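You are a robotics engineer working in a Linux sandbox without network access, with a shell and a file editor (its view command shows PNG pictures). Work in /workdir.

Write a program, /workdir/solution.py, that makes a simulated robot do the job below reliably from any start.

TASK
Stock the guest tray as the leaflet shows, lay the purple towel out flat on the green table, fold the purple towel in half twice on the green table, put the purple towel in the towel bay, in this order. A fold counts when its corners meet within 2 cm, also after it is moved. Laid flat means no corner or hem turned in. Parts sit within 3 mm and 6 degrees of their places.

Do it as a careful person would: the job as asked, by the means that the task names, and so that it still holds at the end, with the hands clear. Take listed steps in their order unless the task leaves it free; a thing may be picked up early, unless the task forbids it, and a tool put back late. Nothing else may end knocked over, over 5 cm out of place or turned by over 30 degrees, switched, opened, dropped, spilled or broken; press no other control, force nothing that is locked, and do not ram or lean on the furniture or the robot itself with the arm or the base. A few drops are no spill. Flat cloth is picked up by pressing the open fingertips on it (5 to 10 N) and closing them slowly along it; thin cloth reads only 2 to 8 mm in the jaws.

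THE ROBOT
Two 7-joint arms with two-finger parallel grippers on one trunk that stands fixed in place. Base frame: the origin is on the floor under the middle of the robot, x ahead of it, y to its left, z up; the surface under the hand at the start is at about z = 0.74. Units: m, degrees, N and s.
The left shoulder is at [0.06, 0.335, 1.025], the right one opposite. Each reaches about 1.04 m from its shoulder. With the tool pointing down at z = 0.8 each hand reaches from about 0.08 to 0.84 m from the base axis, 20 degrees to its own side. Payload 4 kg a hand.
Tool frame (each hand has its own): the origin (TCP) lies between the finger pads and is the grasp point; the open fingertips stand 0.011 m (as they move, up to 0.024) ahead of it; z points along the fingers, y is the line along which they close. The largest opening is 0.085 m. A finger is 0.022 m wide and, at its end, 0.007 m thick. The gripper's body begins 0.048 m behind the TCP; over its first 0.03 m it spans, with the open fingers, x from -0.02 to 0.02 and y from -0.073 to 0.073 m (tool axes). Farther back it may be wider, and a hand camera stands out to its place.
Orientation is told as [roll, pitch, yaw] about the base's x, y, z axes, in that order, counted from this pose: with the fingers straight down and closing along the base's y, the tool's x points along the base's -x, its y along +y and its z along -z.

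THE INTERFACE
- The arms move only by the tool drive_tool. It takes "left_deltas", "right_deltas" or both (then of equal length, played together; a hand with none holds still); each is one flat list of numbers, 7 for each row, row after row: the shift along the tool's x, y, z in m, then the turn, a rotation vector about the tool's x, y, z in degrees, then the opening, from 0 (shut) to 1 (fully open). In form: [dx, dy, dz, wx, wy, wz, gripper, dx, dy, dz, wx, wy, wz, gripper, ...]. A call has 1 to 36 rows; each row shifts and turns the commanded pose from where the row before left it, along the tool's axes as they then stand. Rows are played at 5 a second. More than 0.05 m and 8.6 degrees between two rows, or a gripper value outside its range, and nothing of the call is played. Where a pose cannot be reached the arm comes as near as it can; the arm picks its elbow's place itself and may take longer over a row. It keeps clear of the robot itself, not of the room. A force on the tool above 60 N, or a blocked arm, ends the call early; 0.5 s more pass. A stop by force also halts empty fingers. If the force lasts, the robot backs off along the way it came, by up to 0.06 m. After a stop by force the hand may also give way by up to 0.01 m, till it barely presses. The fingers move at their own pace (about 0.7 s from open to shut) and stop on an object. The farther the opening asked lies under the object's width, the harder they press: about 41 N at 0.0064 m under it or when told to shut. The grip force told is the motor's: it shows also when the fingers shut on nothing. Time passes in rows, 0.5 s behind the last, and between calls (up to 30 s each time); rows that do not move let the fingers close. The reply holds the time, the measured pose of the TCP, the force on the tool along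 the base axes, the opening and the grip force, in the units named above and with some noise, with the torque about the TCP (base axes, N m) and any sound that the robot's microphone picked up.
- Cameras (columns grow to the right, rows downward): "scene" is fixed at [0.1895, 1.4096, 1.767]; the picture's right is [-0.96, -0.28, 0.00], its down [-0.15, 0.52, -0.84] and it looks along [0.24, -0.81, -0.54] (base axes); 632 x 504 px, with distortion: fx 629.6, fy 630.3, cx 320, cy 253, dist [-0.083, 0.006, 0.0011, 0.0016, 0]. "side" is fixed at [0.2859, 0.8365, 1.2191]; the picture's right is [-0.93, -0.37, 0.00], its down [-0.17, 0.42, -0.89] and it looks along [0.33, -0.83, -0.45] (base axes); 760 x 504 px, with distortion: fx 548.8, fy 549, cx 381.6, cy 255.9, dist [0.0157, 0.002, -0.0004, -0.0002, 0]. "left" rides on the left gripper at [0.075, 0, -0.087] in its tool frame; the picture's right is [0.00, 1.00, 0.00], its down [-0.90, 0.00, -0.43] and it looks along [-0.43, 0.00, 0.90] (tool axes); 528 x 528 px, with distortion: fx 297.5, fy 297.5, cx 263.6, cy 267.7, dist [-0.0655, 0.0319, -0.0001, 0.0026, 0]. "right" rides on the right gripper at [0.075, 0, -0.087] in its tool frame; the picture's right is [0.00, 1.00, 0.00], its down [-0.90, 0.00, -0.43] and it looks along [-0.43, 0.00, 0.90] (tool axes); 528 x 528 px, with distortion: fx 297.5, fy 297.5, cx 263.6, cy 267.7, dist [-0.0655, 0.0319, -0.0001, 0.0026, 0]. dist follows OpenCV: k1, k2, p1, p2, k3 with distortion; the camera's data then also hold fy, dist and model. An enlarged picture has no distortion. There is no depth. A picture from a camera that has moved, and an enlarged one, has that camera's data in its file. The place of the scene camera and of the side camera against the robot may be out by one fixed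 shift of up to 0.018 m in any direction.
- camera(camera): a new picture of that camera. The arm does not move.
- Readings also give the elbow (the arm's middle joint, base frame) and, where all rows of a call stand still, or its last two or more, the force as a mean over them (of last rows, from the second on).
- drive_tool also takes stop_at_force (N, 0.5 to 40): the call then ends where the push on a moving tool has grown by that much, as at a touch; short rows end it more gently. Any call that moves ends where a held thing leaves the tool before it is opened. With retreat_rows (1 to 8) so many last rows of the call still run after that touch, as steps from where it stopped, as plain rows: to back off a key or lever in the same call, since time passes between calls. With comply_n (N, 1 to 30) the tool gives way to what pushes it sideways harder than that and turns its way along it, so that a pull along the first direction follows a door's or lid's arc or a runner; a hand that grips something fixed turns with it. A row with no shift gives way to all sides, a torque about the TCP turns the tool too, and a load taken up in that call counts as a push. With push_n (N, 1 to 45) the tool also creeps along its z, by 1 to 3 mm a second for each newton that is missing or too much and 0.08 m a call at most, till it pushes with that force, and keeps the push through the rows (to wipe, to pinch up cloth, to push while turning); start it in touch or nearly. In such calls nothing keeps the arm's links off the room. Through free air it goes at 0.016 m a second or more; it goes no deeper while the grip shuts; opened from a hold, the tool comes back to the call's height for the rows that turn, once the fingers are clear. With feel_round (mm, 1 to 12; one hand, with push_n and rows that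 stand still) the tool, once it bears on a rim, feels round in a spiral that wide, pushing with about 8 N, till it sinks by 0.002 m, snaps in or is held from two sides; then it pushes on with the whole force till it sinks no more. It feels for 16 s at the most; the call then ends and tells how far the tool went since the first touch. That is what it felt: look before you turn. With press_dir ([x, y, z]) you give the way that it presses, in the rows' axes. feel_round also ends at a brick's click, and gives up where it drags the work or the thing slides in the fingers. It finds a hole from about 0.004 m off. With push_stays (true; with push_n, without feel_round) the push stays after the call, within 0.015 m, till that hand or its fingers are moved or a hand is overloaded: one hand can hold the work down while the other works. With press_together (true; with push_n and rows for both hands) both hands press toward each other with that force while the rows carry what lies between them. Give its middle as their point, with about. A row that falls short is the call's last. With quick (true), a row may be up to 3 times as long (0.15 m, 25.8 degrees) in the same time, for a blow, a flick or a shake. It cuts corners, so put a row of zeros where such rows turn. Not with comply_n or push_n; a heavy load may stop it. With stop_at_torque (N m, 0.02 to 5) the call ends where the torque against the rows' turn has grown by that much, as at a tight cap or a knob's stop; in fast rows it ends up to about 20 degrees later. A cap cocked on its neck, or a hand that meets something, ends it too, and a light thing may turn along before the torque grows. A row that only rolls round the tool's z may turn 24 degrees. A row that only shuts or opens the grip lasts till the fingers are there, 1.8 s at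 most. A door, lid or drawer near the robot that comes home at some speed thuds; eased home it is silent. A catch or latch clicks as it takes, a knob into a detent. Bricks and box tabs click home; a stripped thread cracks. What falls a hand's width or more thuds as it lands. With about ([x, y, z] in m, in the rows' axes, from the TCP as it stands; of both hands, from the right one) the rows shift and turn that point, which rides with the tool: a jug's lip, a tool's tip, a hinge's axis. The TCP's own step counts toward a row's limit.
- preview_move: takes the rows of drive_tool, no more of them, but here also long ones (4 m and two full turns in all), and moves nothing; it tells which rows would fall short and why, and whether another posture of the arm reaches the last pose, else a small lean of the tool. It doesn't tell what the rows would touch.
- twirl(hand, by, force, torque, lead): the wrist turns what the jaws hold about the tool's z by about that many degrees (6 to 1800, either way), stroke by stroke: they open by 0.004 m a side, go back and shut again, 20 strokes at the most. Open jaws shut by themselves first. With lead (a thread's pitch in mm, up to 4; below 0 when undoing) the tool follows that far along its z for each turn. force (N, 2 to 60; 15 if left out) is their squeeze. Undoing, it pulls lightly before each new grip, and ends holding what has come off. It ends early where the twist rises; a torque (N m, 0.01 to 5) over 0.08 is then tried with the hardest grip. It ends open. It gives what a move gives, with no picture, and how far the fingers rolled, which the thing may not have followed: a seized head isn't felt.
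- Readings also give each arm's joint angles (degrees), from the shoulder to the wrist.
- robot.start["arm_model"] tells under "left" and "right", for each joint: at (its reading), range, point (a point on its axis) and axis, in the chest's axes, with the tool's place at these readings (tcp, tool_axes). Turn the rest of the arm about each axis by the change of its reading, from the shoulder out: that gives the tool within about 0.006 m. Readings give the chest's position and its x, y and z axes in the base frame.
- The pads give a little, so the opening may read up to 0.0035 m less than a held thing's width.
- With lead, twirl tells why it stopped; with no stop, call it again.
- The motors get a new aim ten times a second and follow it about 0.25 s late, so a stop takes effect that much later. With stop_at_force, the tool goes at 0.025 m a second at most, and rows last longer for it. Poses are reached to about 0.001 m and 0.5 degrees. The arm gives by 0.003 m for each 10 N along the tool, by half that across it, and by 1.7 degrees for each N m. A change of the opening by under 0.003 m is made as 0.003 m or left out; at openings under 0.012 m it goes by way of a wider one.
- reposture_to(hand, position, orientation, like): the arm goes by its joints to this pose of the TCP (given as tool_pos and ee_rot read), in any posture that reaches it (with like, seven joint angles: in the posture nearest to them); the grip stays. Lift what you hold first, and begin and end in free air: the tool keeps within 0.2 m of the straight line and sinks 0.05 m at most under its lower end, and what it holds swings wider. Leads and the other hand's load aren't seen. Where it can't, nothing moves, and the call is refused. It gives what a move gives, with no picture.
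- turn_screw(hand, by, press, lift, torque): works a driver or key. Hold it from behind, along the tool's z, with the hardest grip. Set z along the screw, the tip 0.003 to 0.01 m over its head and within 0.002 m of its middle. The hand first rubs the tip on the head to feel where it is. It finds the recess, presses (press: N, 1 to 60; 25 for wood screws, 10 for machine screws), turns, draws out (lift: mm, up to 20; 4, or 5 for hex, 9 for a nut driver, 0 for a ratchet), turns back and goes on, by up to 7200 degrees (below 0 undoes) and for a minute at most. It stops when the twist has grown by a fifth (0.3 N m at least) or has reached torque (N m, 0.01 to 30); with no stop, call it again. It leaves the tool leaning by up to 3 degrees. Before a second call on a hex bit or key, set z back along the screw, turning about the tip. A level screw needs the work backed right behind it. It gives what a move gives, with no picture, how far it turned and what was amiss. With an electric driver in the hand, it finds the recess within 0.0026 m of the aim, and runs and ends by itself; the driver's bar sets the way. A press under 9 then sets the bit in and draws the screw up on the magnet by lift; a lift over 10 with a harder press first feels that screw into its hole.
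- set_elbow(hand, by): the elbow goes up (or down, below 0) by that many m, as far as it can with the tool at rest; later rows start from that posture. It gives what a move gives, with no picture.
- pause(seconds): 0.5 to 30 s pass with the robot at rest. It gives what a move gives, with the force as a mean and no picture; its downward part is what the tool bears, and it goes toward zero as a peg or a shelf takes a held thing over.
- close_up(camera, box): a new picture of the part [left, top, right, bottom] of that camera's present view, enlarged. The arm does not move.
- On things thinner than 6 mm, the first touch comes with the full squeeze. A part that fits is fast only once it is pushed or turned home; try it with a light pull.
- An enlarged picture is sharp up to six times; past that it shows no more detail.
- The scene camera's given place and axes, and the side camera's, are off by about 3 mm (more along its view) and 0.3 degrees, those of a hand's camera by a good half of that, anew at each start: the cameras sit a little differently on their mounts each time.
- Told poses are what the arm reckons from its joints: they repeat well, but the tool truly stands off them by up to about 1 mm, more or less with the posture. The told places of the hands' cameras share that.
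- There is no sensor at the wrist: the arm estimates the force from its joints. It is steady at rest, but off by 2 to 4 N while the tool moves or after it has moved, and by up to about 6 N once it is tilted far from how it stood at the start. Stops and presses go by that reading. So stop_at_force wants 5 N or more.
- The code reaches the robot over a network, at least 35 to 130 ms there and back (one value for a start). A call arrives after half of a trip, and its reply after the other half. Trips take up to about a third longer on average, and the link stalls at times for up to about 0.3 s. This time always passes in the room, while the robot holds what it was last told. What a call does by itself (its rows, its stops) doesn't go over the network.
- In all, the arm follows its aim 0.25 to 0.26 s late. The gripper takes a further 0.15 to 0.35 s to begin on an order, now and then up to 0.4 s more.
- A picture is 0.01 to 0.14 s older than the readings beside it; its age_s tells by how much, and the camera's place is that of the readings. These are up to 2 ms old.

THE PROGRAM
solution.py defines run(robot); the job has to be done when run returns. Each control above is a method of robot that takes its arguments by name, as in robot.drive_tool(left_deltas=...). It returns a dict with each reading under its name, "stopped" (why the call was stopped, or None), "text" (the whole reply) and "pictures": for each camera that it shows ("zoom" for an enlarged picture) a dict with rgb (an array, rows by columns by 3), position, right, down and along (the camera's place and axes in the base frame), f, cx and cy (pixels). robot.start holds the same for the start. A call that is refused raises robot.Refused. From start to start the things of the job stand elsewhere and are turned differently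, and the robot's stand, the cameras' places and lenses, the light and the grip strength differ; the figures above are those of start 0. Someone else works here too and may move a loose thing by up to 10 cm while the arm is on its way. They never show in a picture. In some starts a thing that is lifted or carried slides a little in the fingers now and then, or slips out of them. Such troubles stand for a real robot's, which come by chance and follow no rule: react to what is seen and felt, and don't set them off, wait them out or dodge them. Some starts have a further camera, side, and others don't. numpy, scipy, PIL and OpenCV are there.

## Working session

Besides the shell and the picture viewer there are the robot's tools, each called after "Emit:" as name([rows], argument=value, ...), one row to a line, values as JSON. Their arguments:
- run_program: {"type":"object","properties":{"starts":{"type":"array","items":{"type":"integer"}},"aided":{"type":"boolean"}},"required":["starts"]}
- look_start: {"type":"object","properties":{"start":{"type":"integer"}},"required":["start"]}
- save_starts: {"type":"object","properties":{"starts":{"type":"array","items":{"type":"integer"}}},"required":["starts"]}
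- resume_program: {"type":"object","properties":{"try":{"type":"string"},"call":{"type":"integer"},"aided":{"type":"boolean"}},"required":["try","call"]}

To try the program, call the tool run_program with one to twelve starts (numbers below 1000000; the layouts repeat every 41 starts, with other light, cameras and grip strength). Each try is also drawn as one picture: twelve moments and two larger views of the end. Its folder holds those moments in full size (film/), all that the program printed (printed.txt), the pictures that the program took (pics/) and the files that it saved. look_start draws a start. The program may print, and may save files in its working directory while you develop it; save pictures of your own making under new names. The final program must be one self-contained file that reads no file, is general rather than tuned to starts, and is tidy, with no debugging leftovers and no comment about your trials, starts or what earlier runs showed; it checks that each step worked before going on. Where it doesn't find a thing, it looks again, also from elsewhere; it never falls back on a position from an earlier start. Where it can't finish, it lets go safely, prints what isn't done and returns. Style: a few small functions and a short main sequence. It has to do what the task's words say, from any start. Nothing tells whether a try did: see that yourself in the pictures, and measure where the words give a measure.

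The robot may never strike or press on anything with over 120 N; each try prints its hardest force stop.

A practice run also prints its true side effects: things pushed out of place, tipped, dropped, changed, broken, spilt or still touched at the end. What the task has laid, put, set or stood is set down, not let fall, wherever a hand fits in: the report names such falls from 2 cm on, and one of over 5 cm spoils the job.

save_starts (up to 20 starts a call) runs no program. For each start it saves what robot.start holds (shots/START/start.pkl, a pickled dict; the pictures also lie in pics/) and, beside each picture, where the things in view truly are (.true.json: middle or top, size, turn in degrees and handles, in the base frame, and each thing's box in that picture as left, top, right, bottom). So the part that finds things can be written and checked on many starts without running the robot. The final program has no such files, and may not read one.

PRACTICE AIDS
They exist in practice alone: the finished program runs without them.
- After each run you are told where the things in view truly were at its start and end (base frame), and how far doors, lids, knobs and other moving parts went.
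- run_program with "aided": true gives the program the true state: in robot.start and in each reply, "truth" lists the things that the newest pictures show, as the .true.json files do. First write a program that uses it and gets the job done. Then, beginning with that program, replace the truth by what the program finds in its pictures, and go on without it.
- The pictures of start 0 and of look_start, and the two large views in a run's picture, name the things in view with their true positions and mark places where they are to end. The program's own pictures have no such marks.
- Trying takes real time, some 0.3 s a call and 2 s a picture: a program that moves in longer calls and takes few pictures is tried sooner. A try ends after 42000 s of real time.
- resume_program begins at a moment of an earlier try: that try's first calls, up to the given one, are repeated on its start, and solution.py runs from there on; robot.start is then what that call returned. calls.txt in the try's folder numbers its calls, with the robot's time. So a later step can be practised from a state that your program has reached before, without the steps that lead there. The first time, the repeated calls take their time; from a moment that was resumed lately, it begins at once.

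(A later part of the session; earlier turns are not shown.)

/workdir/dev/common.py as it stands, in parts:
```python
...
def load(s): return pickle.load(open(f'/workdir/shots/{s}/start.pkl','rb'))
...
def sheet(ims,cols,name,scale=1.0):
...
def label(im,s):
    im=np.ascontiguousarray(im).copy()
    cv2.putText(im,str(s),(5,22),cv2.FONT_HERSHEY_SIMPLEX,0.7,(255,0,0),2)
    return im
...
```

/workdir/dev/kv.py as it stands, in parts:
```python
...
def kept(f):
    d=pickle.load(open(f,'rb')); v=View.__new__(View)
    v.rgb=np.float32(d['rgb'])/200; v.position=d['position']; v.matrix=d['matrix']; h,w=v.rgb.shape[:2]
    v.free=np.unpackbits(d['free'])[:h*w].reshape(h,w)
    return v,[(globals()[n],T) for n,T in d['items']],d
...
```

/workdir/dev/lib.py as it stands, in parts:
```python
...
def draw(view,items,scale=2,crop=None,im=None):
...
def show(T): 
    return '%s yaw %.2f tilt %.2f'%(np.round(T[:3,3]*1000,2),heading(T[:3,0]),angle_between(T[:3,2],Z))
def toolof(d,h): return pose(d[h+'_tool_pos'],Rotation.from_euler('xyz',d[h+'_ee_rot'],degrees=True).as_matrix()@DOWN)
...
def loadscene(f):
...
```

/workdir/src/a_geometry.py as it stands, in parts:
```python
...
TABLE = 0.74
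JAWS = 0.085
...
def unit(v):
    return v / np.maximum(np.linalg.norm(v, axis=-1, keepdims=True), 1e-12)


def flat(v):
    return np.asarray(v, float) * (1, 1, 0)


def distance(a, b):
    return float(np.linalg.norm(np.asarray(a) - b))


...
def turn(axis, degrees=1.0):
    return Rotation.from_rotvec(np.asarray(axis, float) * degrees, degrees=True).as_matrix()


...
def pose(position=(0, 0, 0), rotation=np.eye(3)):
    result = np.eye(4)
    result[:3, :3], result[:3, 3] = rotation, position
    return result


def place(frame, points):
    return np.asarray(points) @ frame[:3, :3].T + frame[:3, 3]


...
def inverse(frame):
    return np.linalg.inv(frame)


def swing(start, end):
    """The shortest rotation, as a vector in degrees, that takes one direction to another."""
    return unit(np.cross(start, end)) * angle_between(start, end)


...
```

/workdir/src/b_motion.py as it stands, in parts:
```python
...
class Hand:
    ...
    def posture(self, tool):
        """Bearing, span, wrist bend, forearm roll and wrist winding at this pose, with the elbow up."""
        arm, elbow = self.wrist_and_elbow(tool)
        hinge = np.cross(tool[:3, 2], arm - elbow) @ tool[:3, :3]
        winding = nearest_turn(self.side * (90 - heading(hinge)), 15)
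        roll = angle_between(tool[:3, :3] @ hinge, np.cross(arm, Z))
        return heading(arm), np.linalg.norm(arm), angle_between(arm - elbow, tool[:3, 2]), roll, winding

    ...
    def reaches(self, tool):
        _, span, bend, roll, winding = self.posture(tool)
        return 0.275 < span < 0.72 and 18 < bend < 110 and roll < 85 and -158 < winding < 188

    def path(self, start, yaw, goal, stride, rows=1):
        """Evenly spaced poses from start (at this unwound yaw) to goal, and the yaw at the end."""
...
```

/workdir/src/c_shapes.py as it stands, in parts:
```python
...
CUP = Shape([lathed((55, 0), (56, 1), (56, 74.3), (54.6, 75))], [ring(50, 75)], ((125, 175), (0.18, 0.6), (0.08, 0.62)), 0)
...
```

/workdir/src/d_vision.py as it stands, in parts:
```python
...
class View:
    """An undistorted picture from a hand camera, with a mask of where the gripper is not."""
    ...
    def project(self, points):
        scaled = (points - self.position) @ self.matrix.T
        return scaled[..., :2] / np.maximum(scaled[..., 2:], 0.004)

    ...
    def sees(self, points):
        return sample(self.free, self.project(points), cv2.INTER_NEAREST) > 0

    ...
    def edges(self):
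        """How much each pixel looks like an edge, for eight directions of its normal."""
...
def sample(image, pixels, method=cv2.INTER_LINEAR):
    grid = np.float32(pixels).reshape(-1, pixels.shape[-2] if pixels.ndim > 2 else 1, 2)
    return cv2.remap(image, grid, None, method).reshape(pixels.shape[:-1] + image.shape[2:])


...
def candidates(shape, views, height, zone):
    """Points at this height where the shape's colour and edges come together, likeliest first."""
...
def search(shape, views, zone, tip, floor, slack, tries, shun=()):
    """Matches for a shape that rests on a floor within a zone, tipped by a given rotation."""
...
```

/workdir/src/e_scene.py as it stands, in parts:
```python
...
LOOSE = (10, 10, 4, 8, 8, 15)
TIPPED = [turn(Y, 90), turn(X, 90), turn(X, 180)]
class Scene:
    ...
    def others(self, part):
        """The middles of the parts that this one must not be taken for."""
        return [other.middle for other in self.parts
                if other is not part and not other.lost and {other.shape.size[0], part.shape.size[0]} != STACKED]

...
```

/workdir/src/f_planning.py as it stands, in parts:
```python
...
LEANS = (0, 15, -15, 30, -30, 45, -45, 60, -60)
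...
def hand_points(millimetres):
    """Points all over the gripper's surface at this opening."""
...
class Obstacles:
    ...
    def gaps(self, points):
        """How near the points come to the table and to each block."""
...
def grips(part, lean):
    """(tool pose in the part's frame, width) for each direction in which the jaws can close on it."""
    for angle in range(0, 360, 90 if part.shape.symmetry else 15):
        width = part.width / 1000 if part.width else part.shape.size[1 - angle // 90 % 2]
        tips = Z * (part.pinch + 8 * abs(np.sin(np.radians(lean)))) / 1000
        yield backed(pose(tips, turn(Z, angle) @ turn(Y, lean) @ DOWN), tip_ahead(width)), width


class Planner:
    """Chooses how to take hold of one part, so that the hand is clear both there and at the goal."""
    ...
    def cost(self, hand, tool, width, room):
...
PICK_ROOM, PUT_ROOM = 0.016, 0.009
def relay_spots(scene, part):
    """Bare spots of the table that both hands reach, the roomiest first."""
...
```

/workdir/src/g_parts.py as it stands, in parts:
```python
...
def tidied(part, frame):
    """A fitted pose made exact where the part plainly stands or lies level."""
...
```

```bash
cd /workdir && cat dev/lib.py dev/common.py dev/kv.py; ls runs | head -40; ls runs/001*/pics runs/002*/pics 2>/dev/null | head -40
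```

```text
import sys,glob,types
sys.path.insert(0,'/workdir/dev')
from common import load,truth,sheet,label
import pickle, time
exec(''.join(open(f).read() for f in sorted(glob.glob('/workdir/src/*.py'))))
np.set_printoptions(precision=4,suppress=True,linewidth=200)
def draw(view,items,scale=2,crop=None,im=None):
    im=cv2.resize(np.uint8(np.clip(view.rgb,0,1)*255),None,fx=scale,fy=scale,interpolation=cv2.INTER_CUBIC)
    for shape,frame in items:
        p,n,r=outline(shape,frame,view)
        for (u,v),s in zip(view.project(p),view.sees(p)):
            if abs(u)<2000 and abs(v)<2000: cv2.circle(im,(int(round((u+.5)*scale-.5)),int(round((v+.5)*scale-.5))),1 if scale>2 else 0,(255,0,0) if s else (0,0,255),-1)
    if crop is not None:
        c,h=crop; u,v=(view.project(c)*scale).astype(int); h=int(h*scale)
        im=cv2.copyMakeBorder(im,h,h,h,h,cv2.BORDER_CONSTANT); u=np.clip(u,0,im.shape[1]-2*h); v=np.clip(v,0,im.shape[0]-2*h); im=im[v:v+2*h,u:u+2*h]
    return im
def balance(v,g=None):
    g=np.float32((0.6,0.75,0.66)/v.table_colour()) if g is None else g
    v.rgb=v.rgb*g; return g
def show(T): 
    return '%s yaw %.2f tilt %.2f'%(np.round(T[:3,3]*1000,2),heading(T[:3,0]),angle_between(T[:3,2],Z))
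def toolof(d,h): return pose(d[h+'_tool_pos'],Rotation.from_euler('xyz',d[h+'_ee_rot'],degrees=True).as_matrix()@DOWN)
def survey_views(s,run='013'):
    P=pickle.load(open(f'runs/{run}_start{s}/survey.pkl','rb')); d=load(s); V={}
    for h in('left','right'):
        shots=[(d['pictures'][h],toolof(d,h),JAWS)]+[(p,p['tool'],p['width']) for p in P if p['hand']==h]
        m=camera_mount(shots); g=(0.6,0.75,0.66)/np.median([View(*x,m).table_colour() for x in shots],0)
        V[h]=[View(*x,m,g) for x in shots]; V[h+'m']=m
    return V
NAMES={'green rinsing cup':CUP,'green cup lid':LID,'toothbrush box':BOX,'white soap dish':DISH,'yellow soap bar':SOAP,'shampoo bottle':BLUE_BOTTLE,'body wash bottle':PINK_BOTTLE,'guest tray':TRAY,'leaflet':LEAFLET}
class FakeRobot:
    class Refused(Exception): pass
def loadscene(f):
    d=pickle.load(open(f,'rb')); r=FakeRobot(); r.start=d['latest']; sc=Scene(Arms(r))
    for t,(n,F,lost,seated) in zip([sc.tray,sc.board,sc.leaflet,*sc.parts],d['things']):
        t.frame,t.lost=F,lost
        if seated is not None: t.seated=seated
    sc.holders=[Thing('holder',HOLDER,F) for F in d['holders']]
    N=GRID.shape[0]*GRID.shape[1]; sc.table,sc.bare,sc.towel=[np.unpackbits(m)[:N].reshape(GRID.shape[:2])>0 for m in d['maps']]; sc.table=np.uint8(sc.table)
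    sc.mounts={h:d['mounts'][h.name] for h in sc.arms.hands}; sc.balances={h:d['balances'][h.name] for h in sc.arms.hands}
    return sc
import pickle, json, glob, os, numpy as np, cv2
def load(s): return pickle.load(open(f'/workdir/shots/{s}/start.pkl','rb'))
def truth(s):
    out={}
    for f in sorted(glob.glob(f'/workdir/shots/{s}/pics/*.true.json')):
        for t in json.load(open(f))['things']:
            key=(t['name'],tuple(t.get('centre',t.get('top',[]))))
            out[key]=t
    return list(out.values())
def sheet(ims,cols,name,scale=1.0):
    h=max(i.shape[0] for i in ims); w=max(i.shape[1] for i in ims)
    rows=(len(ims)+cols-1)//cols
    S=np.zeros((rows*h,cols*w,3),np.uint8)
    for k,i in enumerate(ims):
        if i.ndim==2: i=np.dstack([i]*3)
        S[k//cols*h:k//cols*h+i.shape[0],k%cols*w:k%cols*w+i.shape[1]]=i
    if scale!=1: S=cv2.resize(S,None,fx=scale,fy=scale,interpolation=cv2.INTER_AREA)
    cv2.imwrite(name,S[:,:,::-1])
def label(im,s):
    im=np.ascontiguousarray(im).copy()
    cv2.putText(im,str(s),(5,22),cv2.FONT_HERSHEY_SIMPLEX,0.7,(255,0,0),2)
    return im
def project(p,X):
    C=np.array([p['right'],p['down'],p['along']]); c=(np.asarray(X)-p['position'])@C.T
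    x,y=c[...,0]/c[...,2],c[...,1]/c[...,2]
    if p.get('dist') is not None:
        k1,k2,p1,p2,k3=p['dist']; r=x*x+y*y; s=1+r*(k1+r*(k2+r*k3))
        x,y=x*s+2*p1*x*y+p2*(r+2*x*x), y*s+p1*(r+2*y*y)+2*p2*x*y
    return np.stack([p['f']*x+p['cx'],p.get('fy',p['f'])*y+p['cy']],-1)
def rect(p,o,ex,ey,xs,ys):
    U,V=np.meshgrid(xs,ys); X=np.asarray(o)+U[...,None]*np.asarray(ex)+V[...,None]*np.asarray(ey)
    uv=project(p,X).astype(np.float32)
    return cv2.remap(p['rgb'],uv[...,0],uv[...,1],cv2.INTER_CUBIC)
def grid(im,xs,ys,step):
    im=np.ascontiguousarray(im)
    for g in np.arange(np.ceil(min(xs)/step),max(xs)/step)*step:
        x=int(np.argmin(abs(xs-g))); im[::4,x]=(255,255,0); cv2.putText(im,'%d'%round(g*1000),(x,12),0,0.4,(255,0,0),1)
    for g in np.arange(np.ceil(min(ys)/step),max(ys)/step)*step:
        y=int(np.argmin(abs(ys-g))); im[y,::4]=(255,255,0); cv2.putText(im,'%d'%round(g*1000),(0,y),0,0.4,(255,0,0),1)
    return im
# contact sheet of kept views: python3 dev/kv.py out.png scale file...
import sys; exec(open('/workdir/dev/lib.py').read())
def kept(f):
    d=pickle.load(open(f,'rb')); v=View.__new__(View)
    v.rgb=np.float32(d['rgb'])/200; v.position=d['position']; v.matrix=d['matrix']; h,w=v.rgb.shape[:2]
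    v.free=np.unpackbits(d['free'])[:h*w].reshape(h,w)
    return v,[(globals()[n],T) for n,T in d['items']],d
if __name__=='__main__':
    out=sys.argv[1]; sc=float(sys.argv[2]); ims=[]
    for f in sys.argv[3:]:
        v,items,d=kept(f); im=draw(v,items,sc); cv2.putText(im,f.split('/',1)[1][:40],(4,14),0,0.45,(255,255,0),1); ims.append(im)
    n=min(len(ims),int(1700//ims[0].shape[1]))
    while len(ims)%n: ims.append(ims[0]*0)
    cv2.imwrite(out,np.vstack([np.hstack(ims[i:i+n]) for i in range(0,len(ims),n)])[...,::-1])
004_start0
005_start0
006_start0
007_start0
008_start0
009_start0
010_start0
011_start0
012_start0
013_start1
013_start11
013_start13
013_start15
013_start24
013_start26
013_start3
013_start30
013_start36
013_start39
014_start0
014_start2
014_start5
014_start7
015_start10
015_start11
015_start20
015_start3
015_start4
015_start6
016_start1
016_start10
016_start11
016_start20
016_start3
016_start4
016_start6
017_start1
017_start10
017_start20
017_start24
```

```bash
cd /workdir && ls runs/004_start0/pics runs/005_start0/pics | head -40; ls /workdir /workdir/start0
```

```text
runs/004_start0/pics:
000_left.json
000_left.png
000_right.json
000_right.png
000_scene.json
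000_scene.png
000_side.json
000_side.png
001_zoom.json
001_zoom.png
002_zoom.json
002_zoom.png
003_zoom.json
003_zoom.png
004_zoom.json
004_zoom.png
005_zoom.json
005_zoom.png
006_zoom.json
006_zoom.png
007_zoom.json
007_zoom.png
008_zoom.json
008_zoom.png
009_zoom.json
009_zoom.png
010_zoom.json
010_zoom.png
011_zoom.json
011_zoom.png

runs/005_start0/pics:
000_left.json
000_left.png
000_right.json
000_right.png
000_scene.json
000_scene.png
000_side.json
/workdir:
build.sh
dev
pics
runs
shots
solution.py
src
start0
view

/workdir/start0:
pics
```

```bash
cd /workdir && python3 - <<'E'
import sys; sys.path.insert(0,'dev')
from common import *
fs=sorted(glob.glob('runs/004_start0/pics/*zoom.png'))+sorted(glob.glob('runs/005_start0/pics/0*_*.png'))[4:]
ims=[label(cv2.resize(cv2.imread(f)[...,::-1],(260,220)),f.split('/')[1][:3]+f.split('/')[-1][:6]) for f in fs[:24]]
sheet(ims,6,'view/a.png')
E
```

```text
(no output)
```

View /workdir/view/a.png

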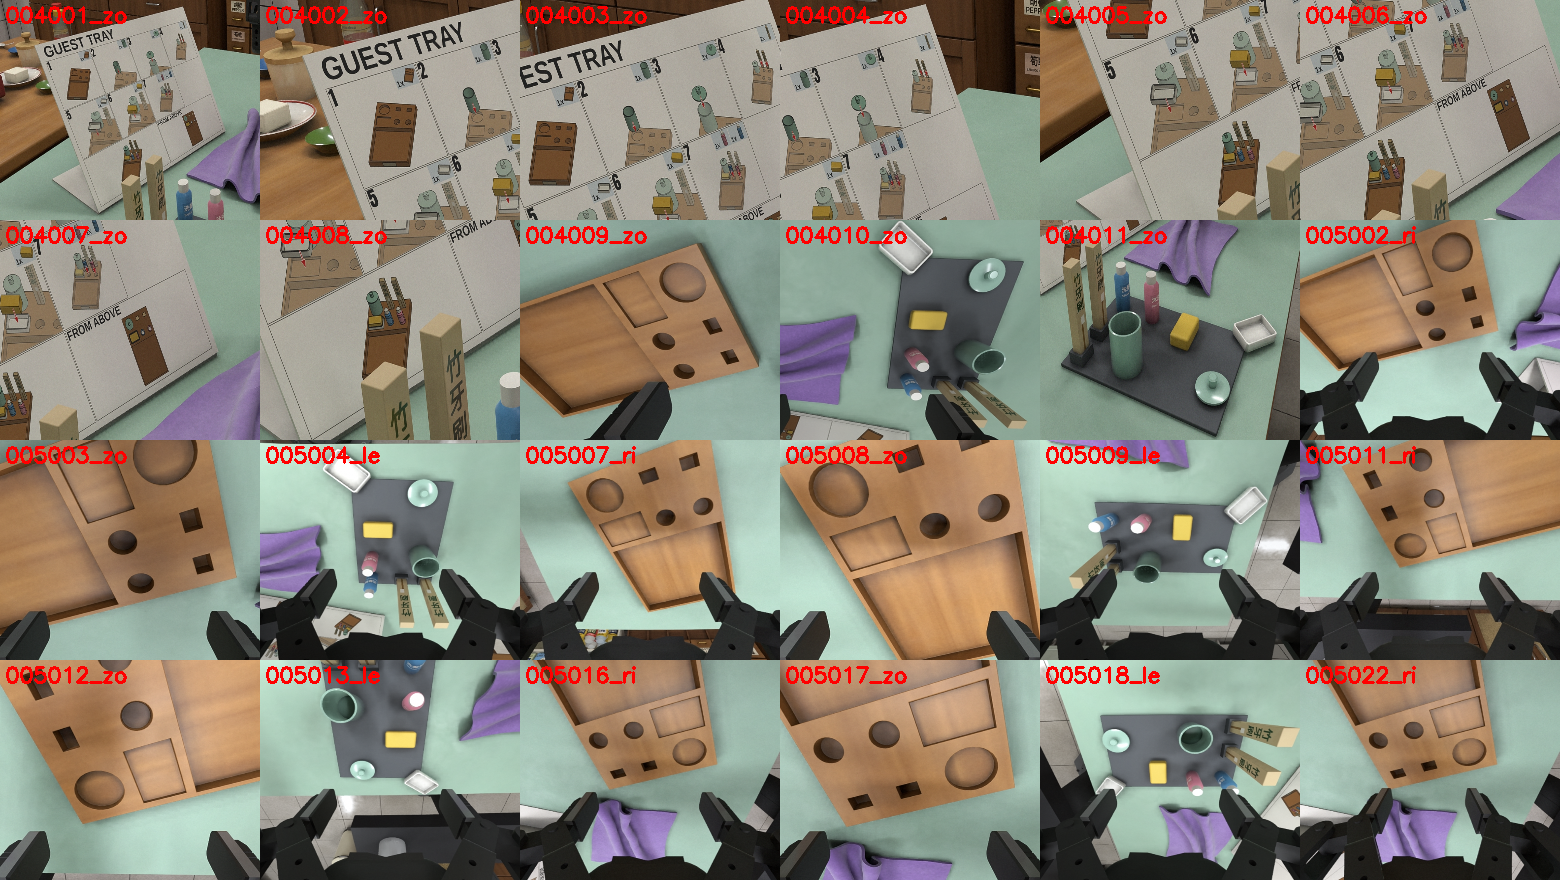

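```bash
cd /workdir && python3 - <<'E'
import sys; sys.path.insert(0,'dev')
from common import *
a=cv2.imread('runs/004_start0/pics/008_zoom.png')[...,::-1]; b=cv2.imread('runs/004_start0/pics/011_zoom.png')[...,::-1]; c=cv2.imread('runs/004_start0/pics/007_zoom.png')[...,::-1]
print(a.shape,b.shape,c.shape)
H,W=a.shape[:2]
f=lambda im,x0,y0,x1,y1:cv2.resize(im[int(y0*im.shape[0]):int(y1*im.shape[0]),int(x0*im.shape[1]):int(x1*im.shape[1])],(460,560),interpolation=cv2.INTER_CUBIC)
sheet([f(a,0.36,0.22,0.62,0.62),f(c,0.2,0.02,0.46,0.42),f(b,0.02,0.05,0.48,0.75)],3,'view/a.png')
E
```

```text
(505, 760, 3) (505, 760, 3) (505, 760, 3)
```

View /workdir/view/a.png

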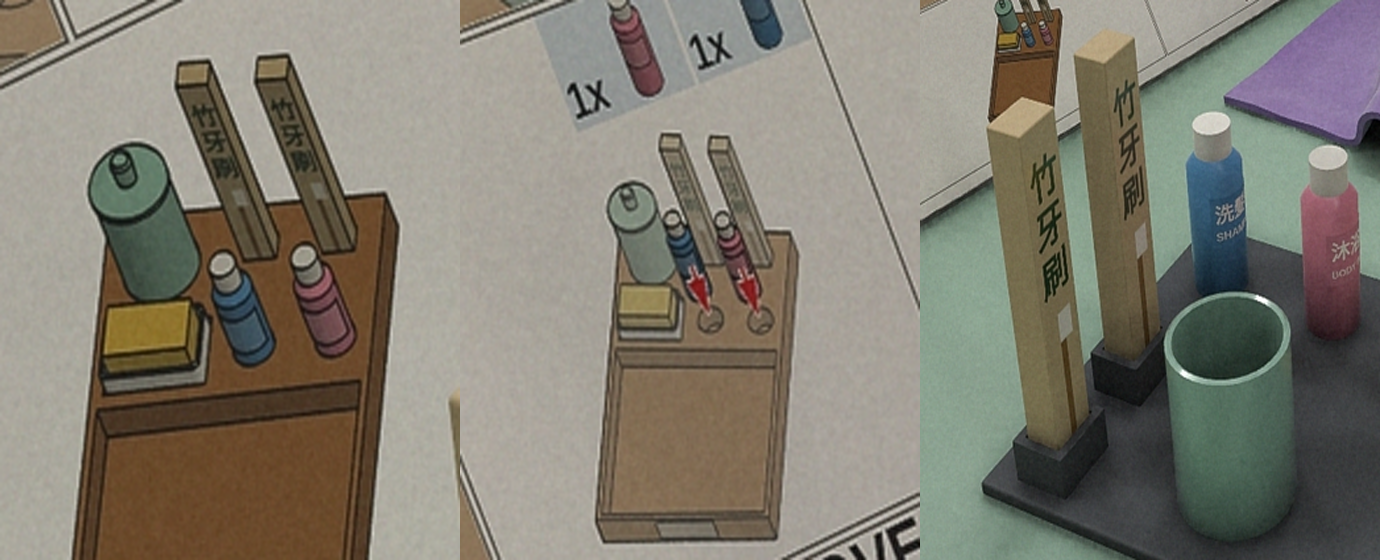

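```bash
cd /workdir && cat > dev/t18.py <<'E'
import sys; sys.argv=['x']; __name__='k'; exec(open('/workdir/dev/kv.py').read())
ims=[]
def unwrap(v,t,kind):
    F=pose(t['centre'],turn(Z,t['yaw']))
    if kind=='b':
        a=np.radians(np.arange(-180,180,1.5)); z=np.arange(0.025,-0.043,-0.0004)
        P=np.stack(np.broadcast_arrays(0.015*np.cos(a)[None],0.015*np.sin(a)[None],z[:,None]),-1); N=flat(P)
    else:
        z=np.arange(0.08,-0.08,-0.001); P=[];N=[]
        for k in range(4):
            w,d=(0.018,0.012) if k%2==0 else (0.024,0.009)
            for s in np.linspace(-w/2,w/2,int(w/0.0004)): P.append(turn(Z,90*k)@(d,s,0)); N.append(turn(Z,90*k)@X)
        P=np.array(P)[None]+z[:,None,None]*Z; N=np.array(N)[None]+0*P
    W=place(F,P); vis=((v.position-W)*(N@F[:3,:3].T)).sum(-1)>0
    return np.uint8(np.clip(sample(v.rgb,v.project(W))*(vis&v.sees(W))[...,None],0,1)*255)
for pat,name,kind in (('shampoo_close','shampoo bottle','b'),('bodywash_close','body wash bottle','b'),('toothbrushbox_close','toothbrush box','x')):
    n=0
    for f in sorted(glob.glob(f'runs/01[456]*/v*{pat}.pkl')):
        v,items,d=kept(f); m=place(items[0][1],items[0][0].middle)
        ts=[t for t in d['truth'] or [] if t['name']==name and t['tilt']<3 and distance(t['centre'],m)<0.01]
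        if ts and n<14: ims.append(unwrap(v,ts[0],kind)); n+=1
    while len(ims)%7: ims.append(ims[-1]*0)
sheet(ims,7,'view/a.png')
E
python3 dev/t18.py
```

```text
Traceback (most recent call last):
  File "/workdir/dev/t18.py", line 20, in <module>
    ts=[t for t in d['truth'] or [] if t['name']==name and t['tilt']<3 and distance(t['centre'],m)<0.01]
                   ~^^^^^^^^^
KeyError: 'truth'
```

View /workdir/view/a.png

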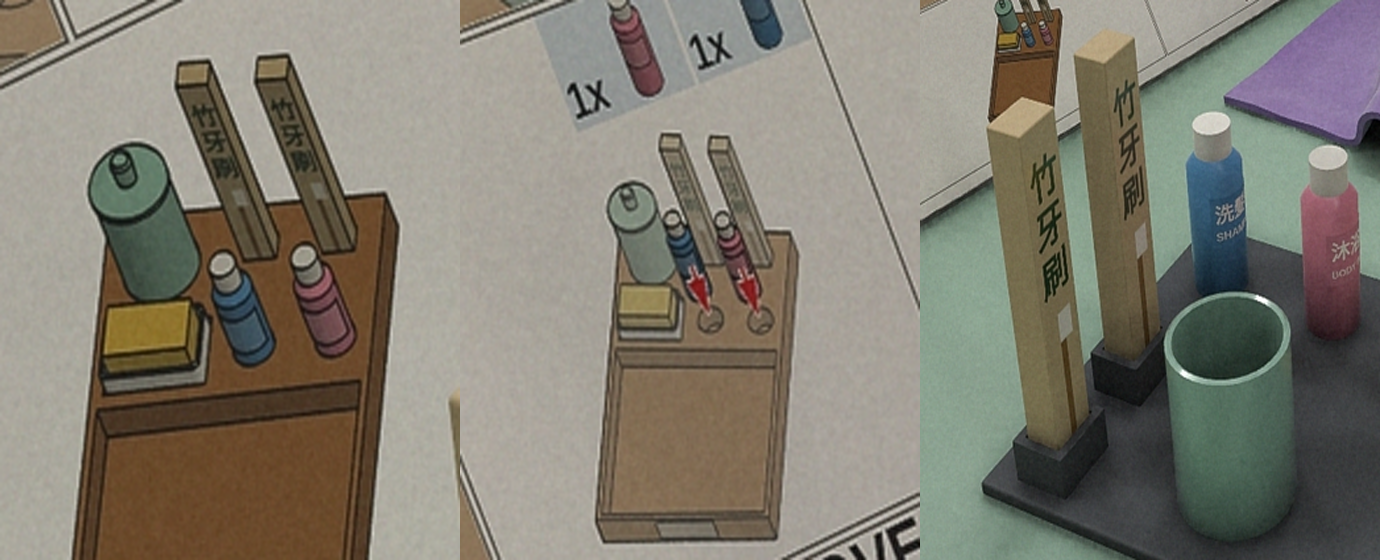

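```bash
cd /workdir && sed -i "s/d\['truth'\] or/d.get('truth') or/" dev/t18.py && python3 dev/t18.py
```

```text
(no output)
```

View /workdir/view/a.png

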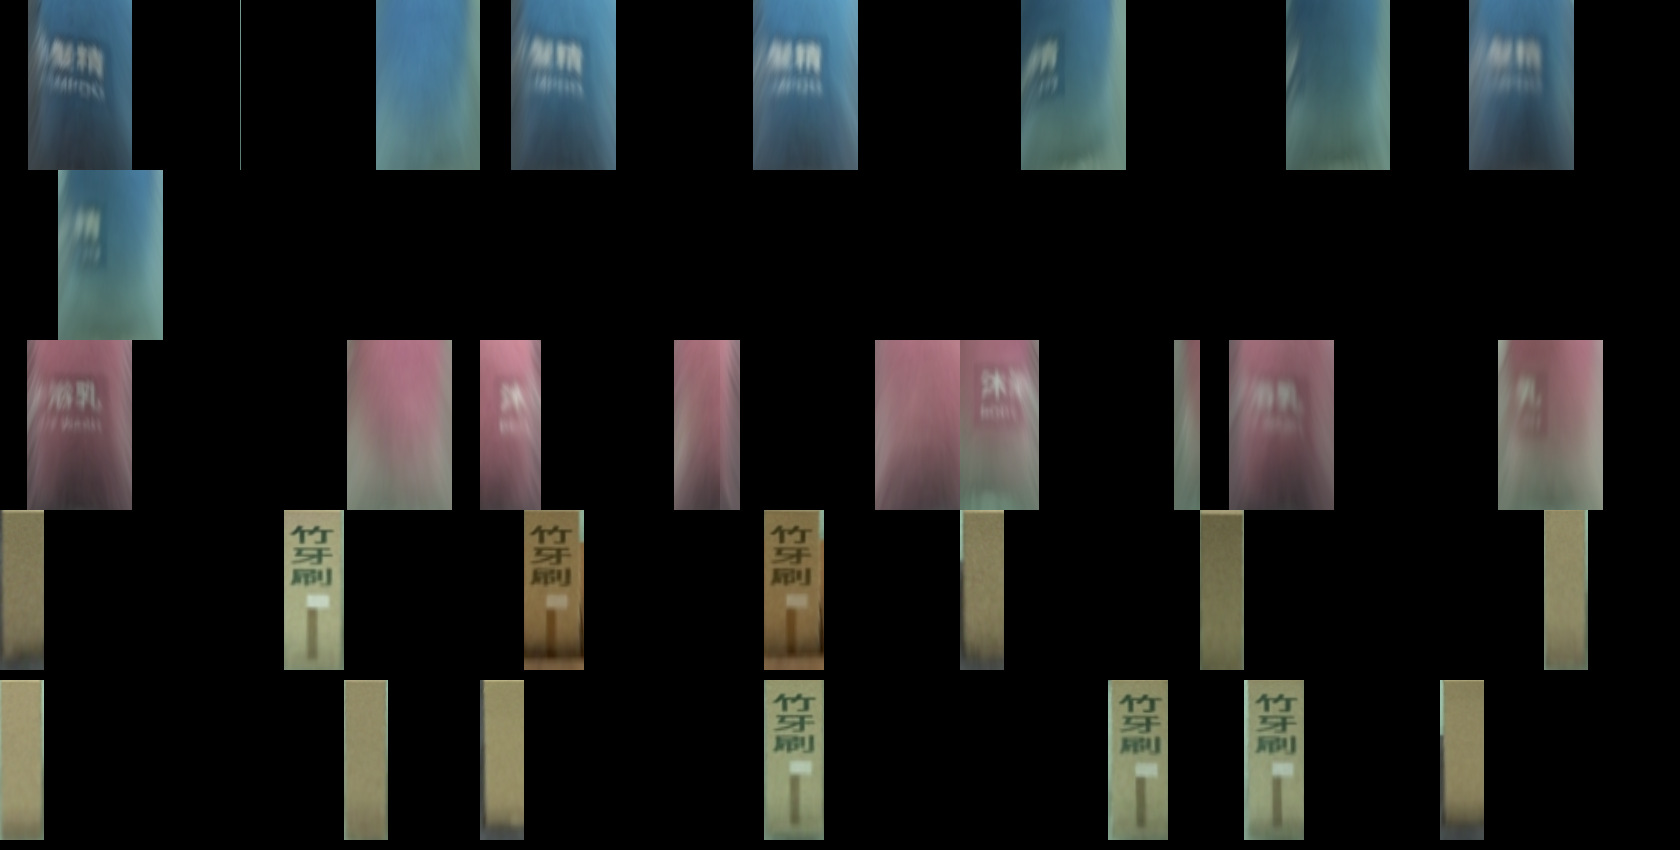

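```bash
cd /workdir && grep "update cup" runs/016_start10/log.txt; cat > dev/t19.py <<'E'
exec(open('/workdir/dev/lib.py').read())
sc=loadscene('runs/016_start10/s057.pkl'); p=sc.parts[0]; print(show(p.frame),p.middle,p.frame[:3,2]); p.frame=tidied(p,p.frame)
pl=Planner(sc,p); print([s for s in relay_spots(sc,p)], show(sc.tray.frame))
for hand in sc.arms.hands:
  for lean in LEANS:
    for grip,w in grips(p,lean):
        pick=p.frame@grip
        if abs(pick[2,1])<0.2 and pick[2,2]<-0.3:
            opened=hand_points(round(1000*min(w+PICK_ROOM,JAWS)))
            print(hand.name,lean,np.round(pick[:3,2],2),hand.reaches(pick),np.round(hand.posture(pick),2),np.round(pl.obstacles.gaps(place(pick,opened))*1000,1),pl.cost(hand,pick,w,PICK_ROOM))
E
python3 dev/t19.py
```

```text
[11 14 43] update cup 0.77 [408.5 239.5 747.2] yaw -3.6 tilt 0.4
[12 14 58] update cup 0.84 [407.4 224.5 745.8] yaw -4.4 tilt 12.2
[42 70 184] update cup 0.33 [ 439.  -290.9  746.8] yaw 0.4 tilt 15.5
[43 70 205] update cup 0.42 [534.4  56.6 774.8] yaw -94.3 tilt 91.5
[56 92 240] update cup 0.31 [ 443.8 -281.6  746.7] yaw -0.5 tilt 15.5
[57 92 278] update cup 0.42 [533.4  56.7 773.9] yaw 93.1 tilt 90.5
[70 117 367] update cup 0.3 [ 439.9 -295.9  748.4] yaw -1.1 tilt 18.4
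[71 117 400] update cup 0.46 [532.7  55.9 773.3] yaw 85.8 tilt 89.1
[533.44  56.67 773.95] yaw -178.69 tilt 90.51 [0.5709 0.0575 0.7736] [ 0.9997  0.0229 -0.0089]
[array([ 0.468, -0.164,  0.74 ]), array([ 0.476, -0.104,  0.74 ]), array([ 0.476, -0.044,  0.74 ])] [ 728.33 -588.61  738.85] yaw 28.52 tilt 0.28
left 30 [-0.87 -0.02 -0.49] False [-18.37   0.86 139.79  27.   -31.25] [ -5.9  11.2  24.7  17.7  30.1  15.4   3.1   0.    9.3  34.4  61.6  46.5 103.2  45.7  73.6 106.1 121.2  46.2   0.    6.6   0.    8.4] inf
left -30 [-0.87 -0.02 -0.49] False [-18.37   0.86 139.79  27.   148.75] [ 27.2  22.3  59.6  45.   30.1  15.4   3.1   0.    9.3  34.4  61.6  46.5 103.2  45.7  73.6 106.1 121.2  46.2   0.    6.5   0.    8.4] inf
left 45 [-0.71 -0.02 -0.7 ] False [-19.55   0.81 130.36  19.48 -27.85] [ 30.3  25.4  44.9  48.1  51.5  60.1  70.2  62.9  55.2  58.1  73.5  57.4 108.5  45.8  59.3 106.2 113.   45.5   0.    0.    0.    0.7] inf
left -45 [-0.71 -0.02 -0.7 ] False [-19.55   0.81 130.36  19.48 152.15] [ 30.3  25.4  92.   88.7  85.1  77.8  70.2  62.9  55.2  58.1  73.5  57.4 108.5  45.8  59.3 106.2 113.   45.5   0.    0.    0.    0.7] inf
left 60 [-0.51 -0.01 -0.86] False [-21.35   0.75 120.23  13.09 -26.46] [ 32.5  27.7  75.2  75.7  78.7  92.  103.  117.1 133.4 134.3  66.9  46.1  59.1 106.4 112.9  44.5  18.    9.7   0.    0. ] inf
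left -60 [-0.51 -0.01 -0.86] False [-21.35   0.75 120.23  13.09 153.54] [ 32.5  27.7 122.1 122.7 124.3 132.  132.5 133.2 133.8  66.9 116.   46.1  59.1 106.4 112.9  44.5  14.6   8.6   0.    0. ] inf
right 30 [-0.87 -0.02 -0.49] False [ 26.12   0.91 137.52  32.74 -38.19] [ -5.9  11.2  24.7  17.7  30.1  15.4   3.1   0.    9.3  34.4  61.6  46.5 103.2  45.7  73.6 106.1 121.2  46.2   0.    6.6   0.    8.4] inf
right -30 [-0.87 -0.02 -0.49] False [ 26.12   0.91 137.52  32.74 141.81] [ 27.2  22.3  59.6  45.   30.1  15.4   3.1   0.    9.3  34.4  61.6  46.5 103.2  45.7  73.6 106.1 121.2  46.2   0.    6.5   0.    8.4] inf
right 45 [-0.71 -0.02 -0.7 ] False [ 27.51   0.86 128.47  23.72 -34.32] [ 30.3  25.4  44.9  48.1  51.5  60.1  70.2  62.9  55.2  58.1  73.5  57.4 108.5  45.8  59.3 106.2 113.   45.5   0.    0.    0.    0.7] inf
right -45 [-0.71 -0.02 -0.7 ] False [ 27.51   0.86 128.47  23.72 145.68] [ 30.3  25.4  92.   88.7  85.1  77.8  70.2  62.9  55.2  58.1  73.5  57.4 108.5  45.8  59.3 106.2 113.   45.5   0.    0.    0.    0.7] inf
right 60 [-0.51 -0.01 -0.86] False [ 29.59   0.8  118.67  15.91 -32.66] [ 32.5  27.7  75.2  75.7  78.7  92.  103.  117.1 133.4 134.3  66.9  46.1  59.1 106.4 112.9  44.5  18.    9.7   0.    0. ] inf
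right -60 [-0.51 -0.01 -0.86] False [ 29.59   0.8  118.67  15.91 147.34] [ 32.5  27.7 122.1 122.7 124.3 132.  132.5 133.2 133.8  66.9 116.   46.1  59.1 106.4 112.9  44.5  14.6   8.6   0.    0. ] inf
```

View /workdir/runs/016_start10/film/08_90s.png

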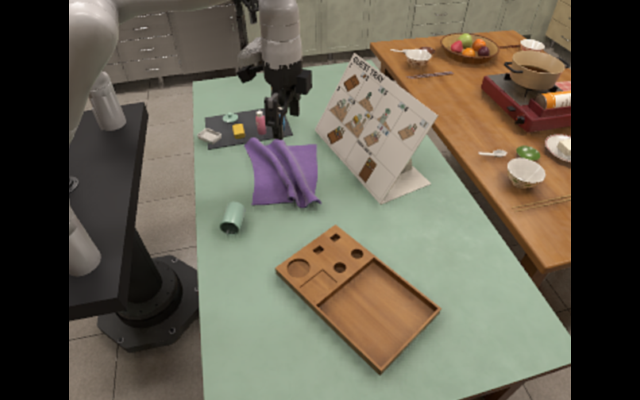

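```bash
cd /workdir && ls runs/016_start10/pics | tail -32 | tr '\n' ' '; cat runs/016_start10/pics/040_right.json 2>/dev/null | head -c 600; cat >> dev/lib.py <<'E'
import json
def run_view(d,sc,f):
    """View from a run's saved picture; f = basename like 041_left"""
    h=f.split('_')[1]; hand=getattr(sc.arms,h); s=int(d.rstrip('/').split('start')[-1])
    def cam(p): return pose(p['position'],np.array([p['right'],p['down'],p['along']]).T)
    p=json.load(open(f'{d}/pics/{f}.json')); p['rgb']=cv2.imread(f'{d}/pics/{f}.png')[...,::-1].copy()
    p0=json.load(open(f'{d}/pics/000_{h}.json'))
    s0=load(s); rel=inverse(cam(s0['pictures'][h]))@toolof(s0,h)
    return View(p,cam(p)@rel,JAWS,sc.mounts[hand],sc.balances[hand])
E
```

```text
053_right.json 053_right.png 054_left.json 054_left.png 062_left.json 062_left.png 063_right.json 063_right.png 066_left.json 066_left.png 067_right.json 067_right.png 069_left.json 069_left.png 070_right.json 070_right.png 071_left.json 071_left.png 079_left.json 079_left.png 080_right.json 080_right.png 083_left.json 083_left.png 084_right.json 084_right.png 086_left.json 086_left.png 087_right.json 087_right.png 088_left.json 088_left.png 
```

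```bash
cd /workdir && cat > dev/t19.py <<'E'
exec(open('/workdir/dev/lib.py').read())
d='runs/016_start10'; sc=loadscene(d+'/s057.pkl')
V=[run_view(d,sc,f) for f in '062_left 063_right 066_left 067_right 069_left 070_right'.split()]
zone=ndimage.binary_dilation(sc.table,iterations=6); p=sc.parts[0]
print(candidates(CUP,V,0.77,zone)[:8])
for name,shape in (('own',CUP),('wide',replace(CUP,colour=((125,175),(0.15,0.6),(0.08,1.2))))):
    t=time.time()
    for s,F in search(shape,V,zone,TIPPED[0],TABLE+0.005,LOOSE,5,sc.others(p)): print(name,round(s,2),show(F),place(F,CUP.middle),F[:3,2],round(time.time()-t))
sheet([draw(v,[],1) for v in V],3,'view/a.png')
E
python3 dev/t19.py
```

```text
[[ 0.436 -0.276  0.77 ]
 [ 0.388  0.096  0.77 ]
 [ 0.824 -0.2    0.77 ]
 [ 0.792 -0.076  0.77 ]
 [ 0.388  0.168  0.77 ]
 [ 0.62  -0.268  0.77 ]
 [ 0.616 -0.628  0.77 ]
 [ 0.556  0.068  0.77 ]]
own 0.32 [ 461.23 -255.73  769.74] yaw -175.95 tilt 84.16 [ 0.4503 -0.2914  0.7736] [-0.2913 -0.9512  0.1017] 1
own 0.29 [426.75  91.5  772.96] yaw 40.01 tilt 91.00 [0.4009 0.1187 0.7723] [-0.6895  0.7241 -0.0174] 2
own 0.29 [419.72 102.99 773.22] yaw -85.91 tilt 91.38 [0.3966 0.1325 0.7723] [-0.6165  0.787  -0.024 ] 2
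own 0.17 [ 893.04 -204.2   777.04] yaw -34.88 tilt 96.46 [ 0.8563 -0.2103  0.7728] [-0.9801 -0.1638 -0.1126] 3
own 0.22 [ 771.37 -124.47  772.69] yaw -42.96 tilt 93.39 [ 0.7799 -0.088   0.7705] [ 0.2285  0.9717 -0.0591] 4
wide 0.71 [ 478.41 -259.55  766.55] yaw -29.72 tilt 88.35 [ 0.4667 -0.2952  0.7676] [-0.3111 -0.95    0.0288] 1
wide 0.0 [489.11 211.68 764.76] yaw 10.73 tilt 78.61 [0.5069 0.2438 0.7722] [0.4746 0.8577 0.1976] 2
wide 0.24 [ 799.7  -204.57  772.14] yaw 88.23 tilt 90.53 [ 0.8077 -0.2412  0.7718] [ 0.2127 -0.9771 -0.0093] 2
wide 0.43 [386.75  73.88 780.71] yaw -93.70 tilt 102.82 [0.387  0.1104 0.7724] [ 0.0066  0.975  -0.2219] 3
wide 0.29 [ 635.93 -699.4   763.44] yaw -42.07 tilt 75.74 [ 0.655  -0.7304  0.7727] [ 0.5077 -0.8256  0.2463] 3
```

View /workdir/view/a.png

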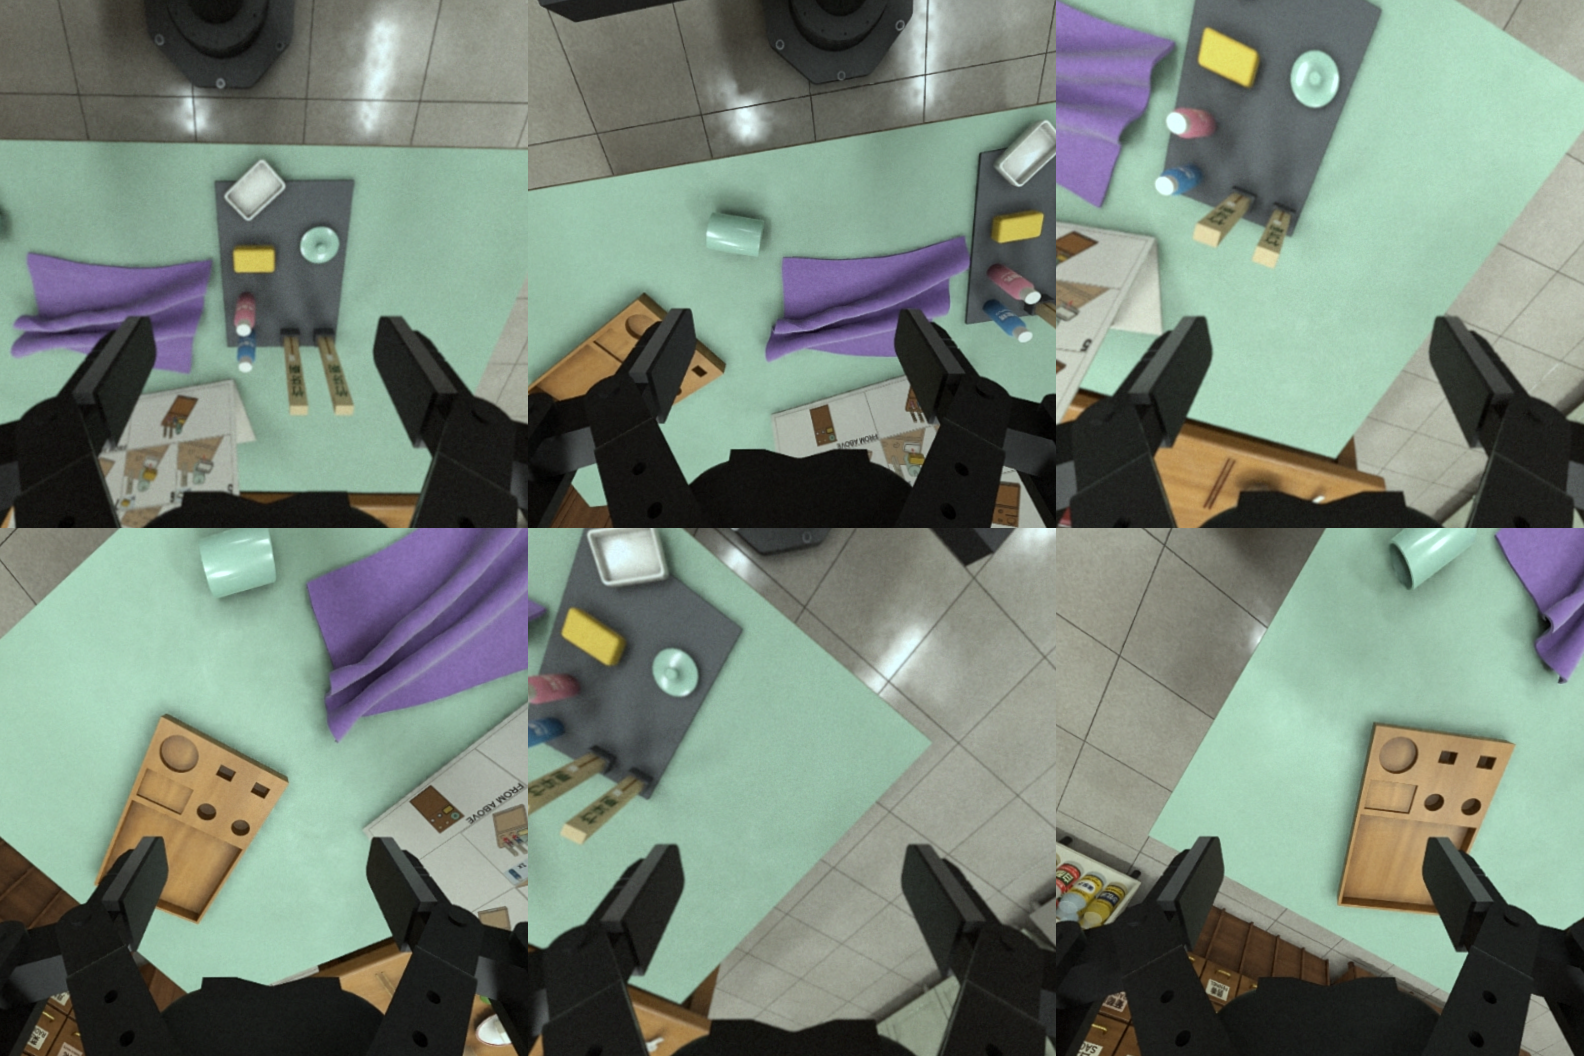

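```bash
cd /workdir && cat > dev/t20.py <<'E'
import sys; sys.argv=['x']; __name__='k'; exec(open('/workdir/dev/kv.py').read())
ims=[]
A=np.arange(0,360,2.0)
def prof(v,F):
    N=np.stack([np.cos(np.radians(A)),np.sin(np.radians(A)),0*A],-1)
    P=place(F,0.015*N+np.arange(0.042,0.0515,0.001)[:,None,None]*Z); R=place(F,0.015*N+np.arange(0.056,0.061,0.001)[:,None,None]*Z)
    white=np.log(v.rgb.min(-1)+0.05)
    w=np.maximum((unit(flat(v.position-P[5]))*(N@F[:3,:3].T)).sum(-1),0)*v.sees(P[5])
    return sample(white,v.project(P)).mean(0)-sample(white,v.project(R)).mean(0), sample(v.edges.max(0),v.project(P)).mean(0), w
for pat,name in (('shampoo_*','shampoo bottle'),('bodywash_*','body wash bottle')):
    for f in sorted(glob.glob(f'runs/01[456]*/v*{pat}.pkl')):
        v,items,d=kept(f); F=items[0][1]; m=place(F,items[0][0].middle)
        ts=[t for t in d.get('truth') or [] if t['name']==name and t['tilt']<3 and distance(t['centre'],m)<0.01]
        if not ts or not('close' in f or 'seat' in f): continue
        F=pose(F[:3,3],turn(swing(Z,F[:3,2]))@turn(Z,ts[0]['yaw']+90))  # label at 180
        a,b,w=prof(v,F); im=np.full((110,360,3),255,np.uint8); cv2.line(im,(0,90),(360,90),(200,200,200))
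        for x in (125,180,235): cv2.line(im,(x,0),(x,110),(200,200,200))
        for y,c in ((a*80,(255,0,0)),(b*80,(0,0,255)),(w*80,(0,160,0))): cv2.polylines(im,[np.int32(np.c_[A,90-y*(w>0)])],False,c)
        cv2.putText(im,f[5:-4],(2,106),0,0.4,(0,0,0)); ims.append(im)
sheet(ims,4,'view/a.png'); print(len(ims))
E
python3 dev/t20.py
```

```text
27
```

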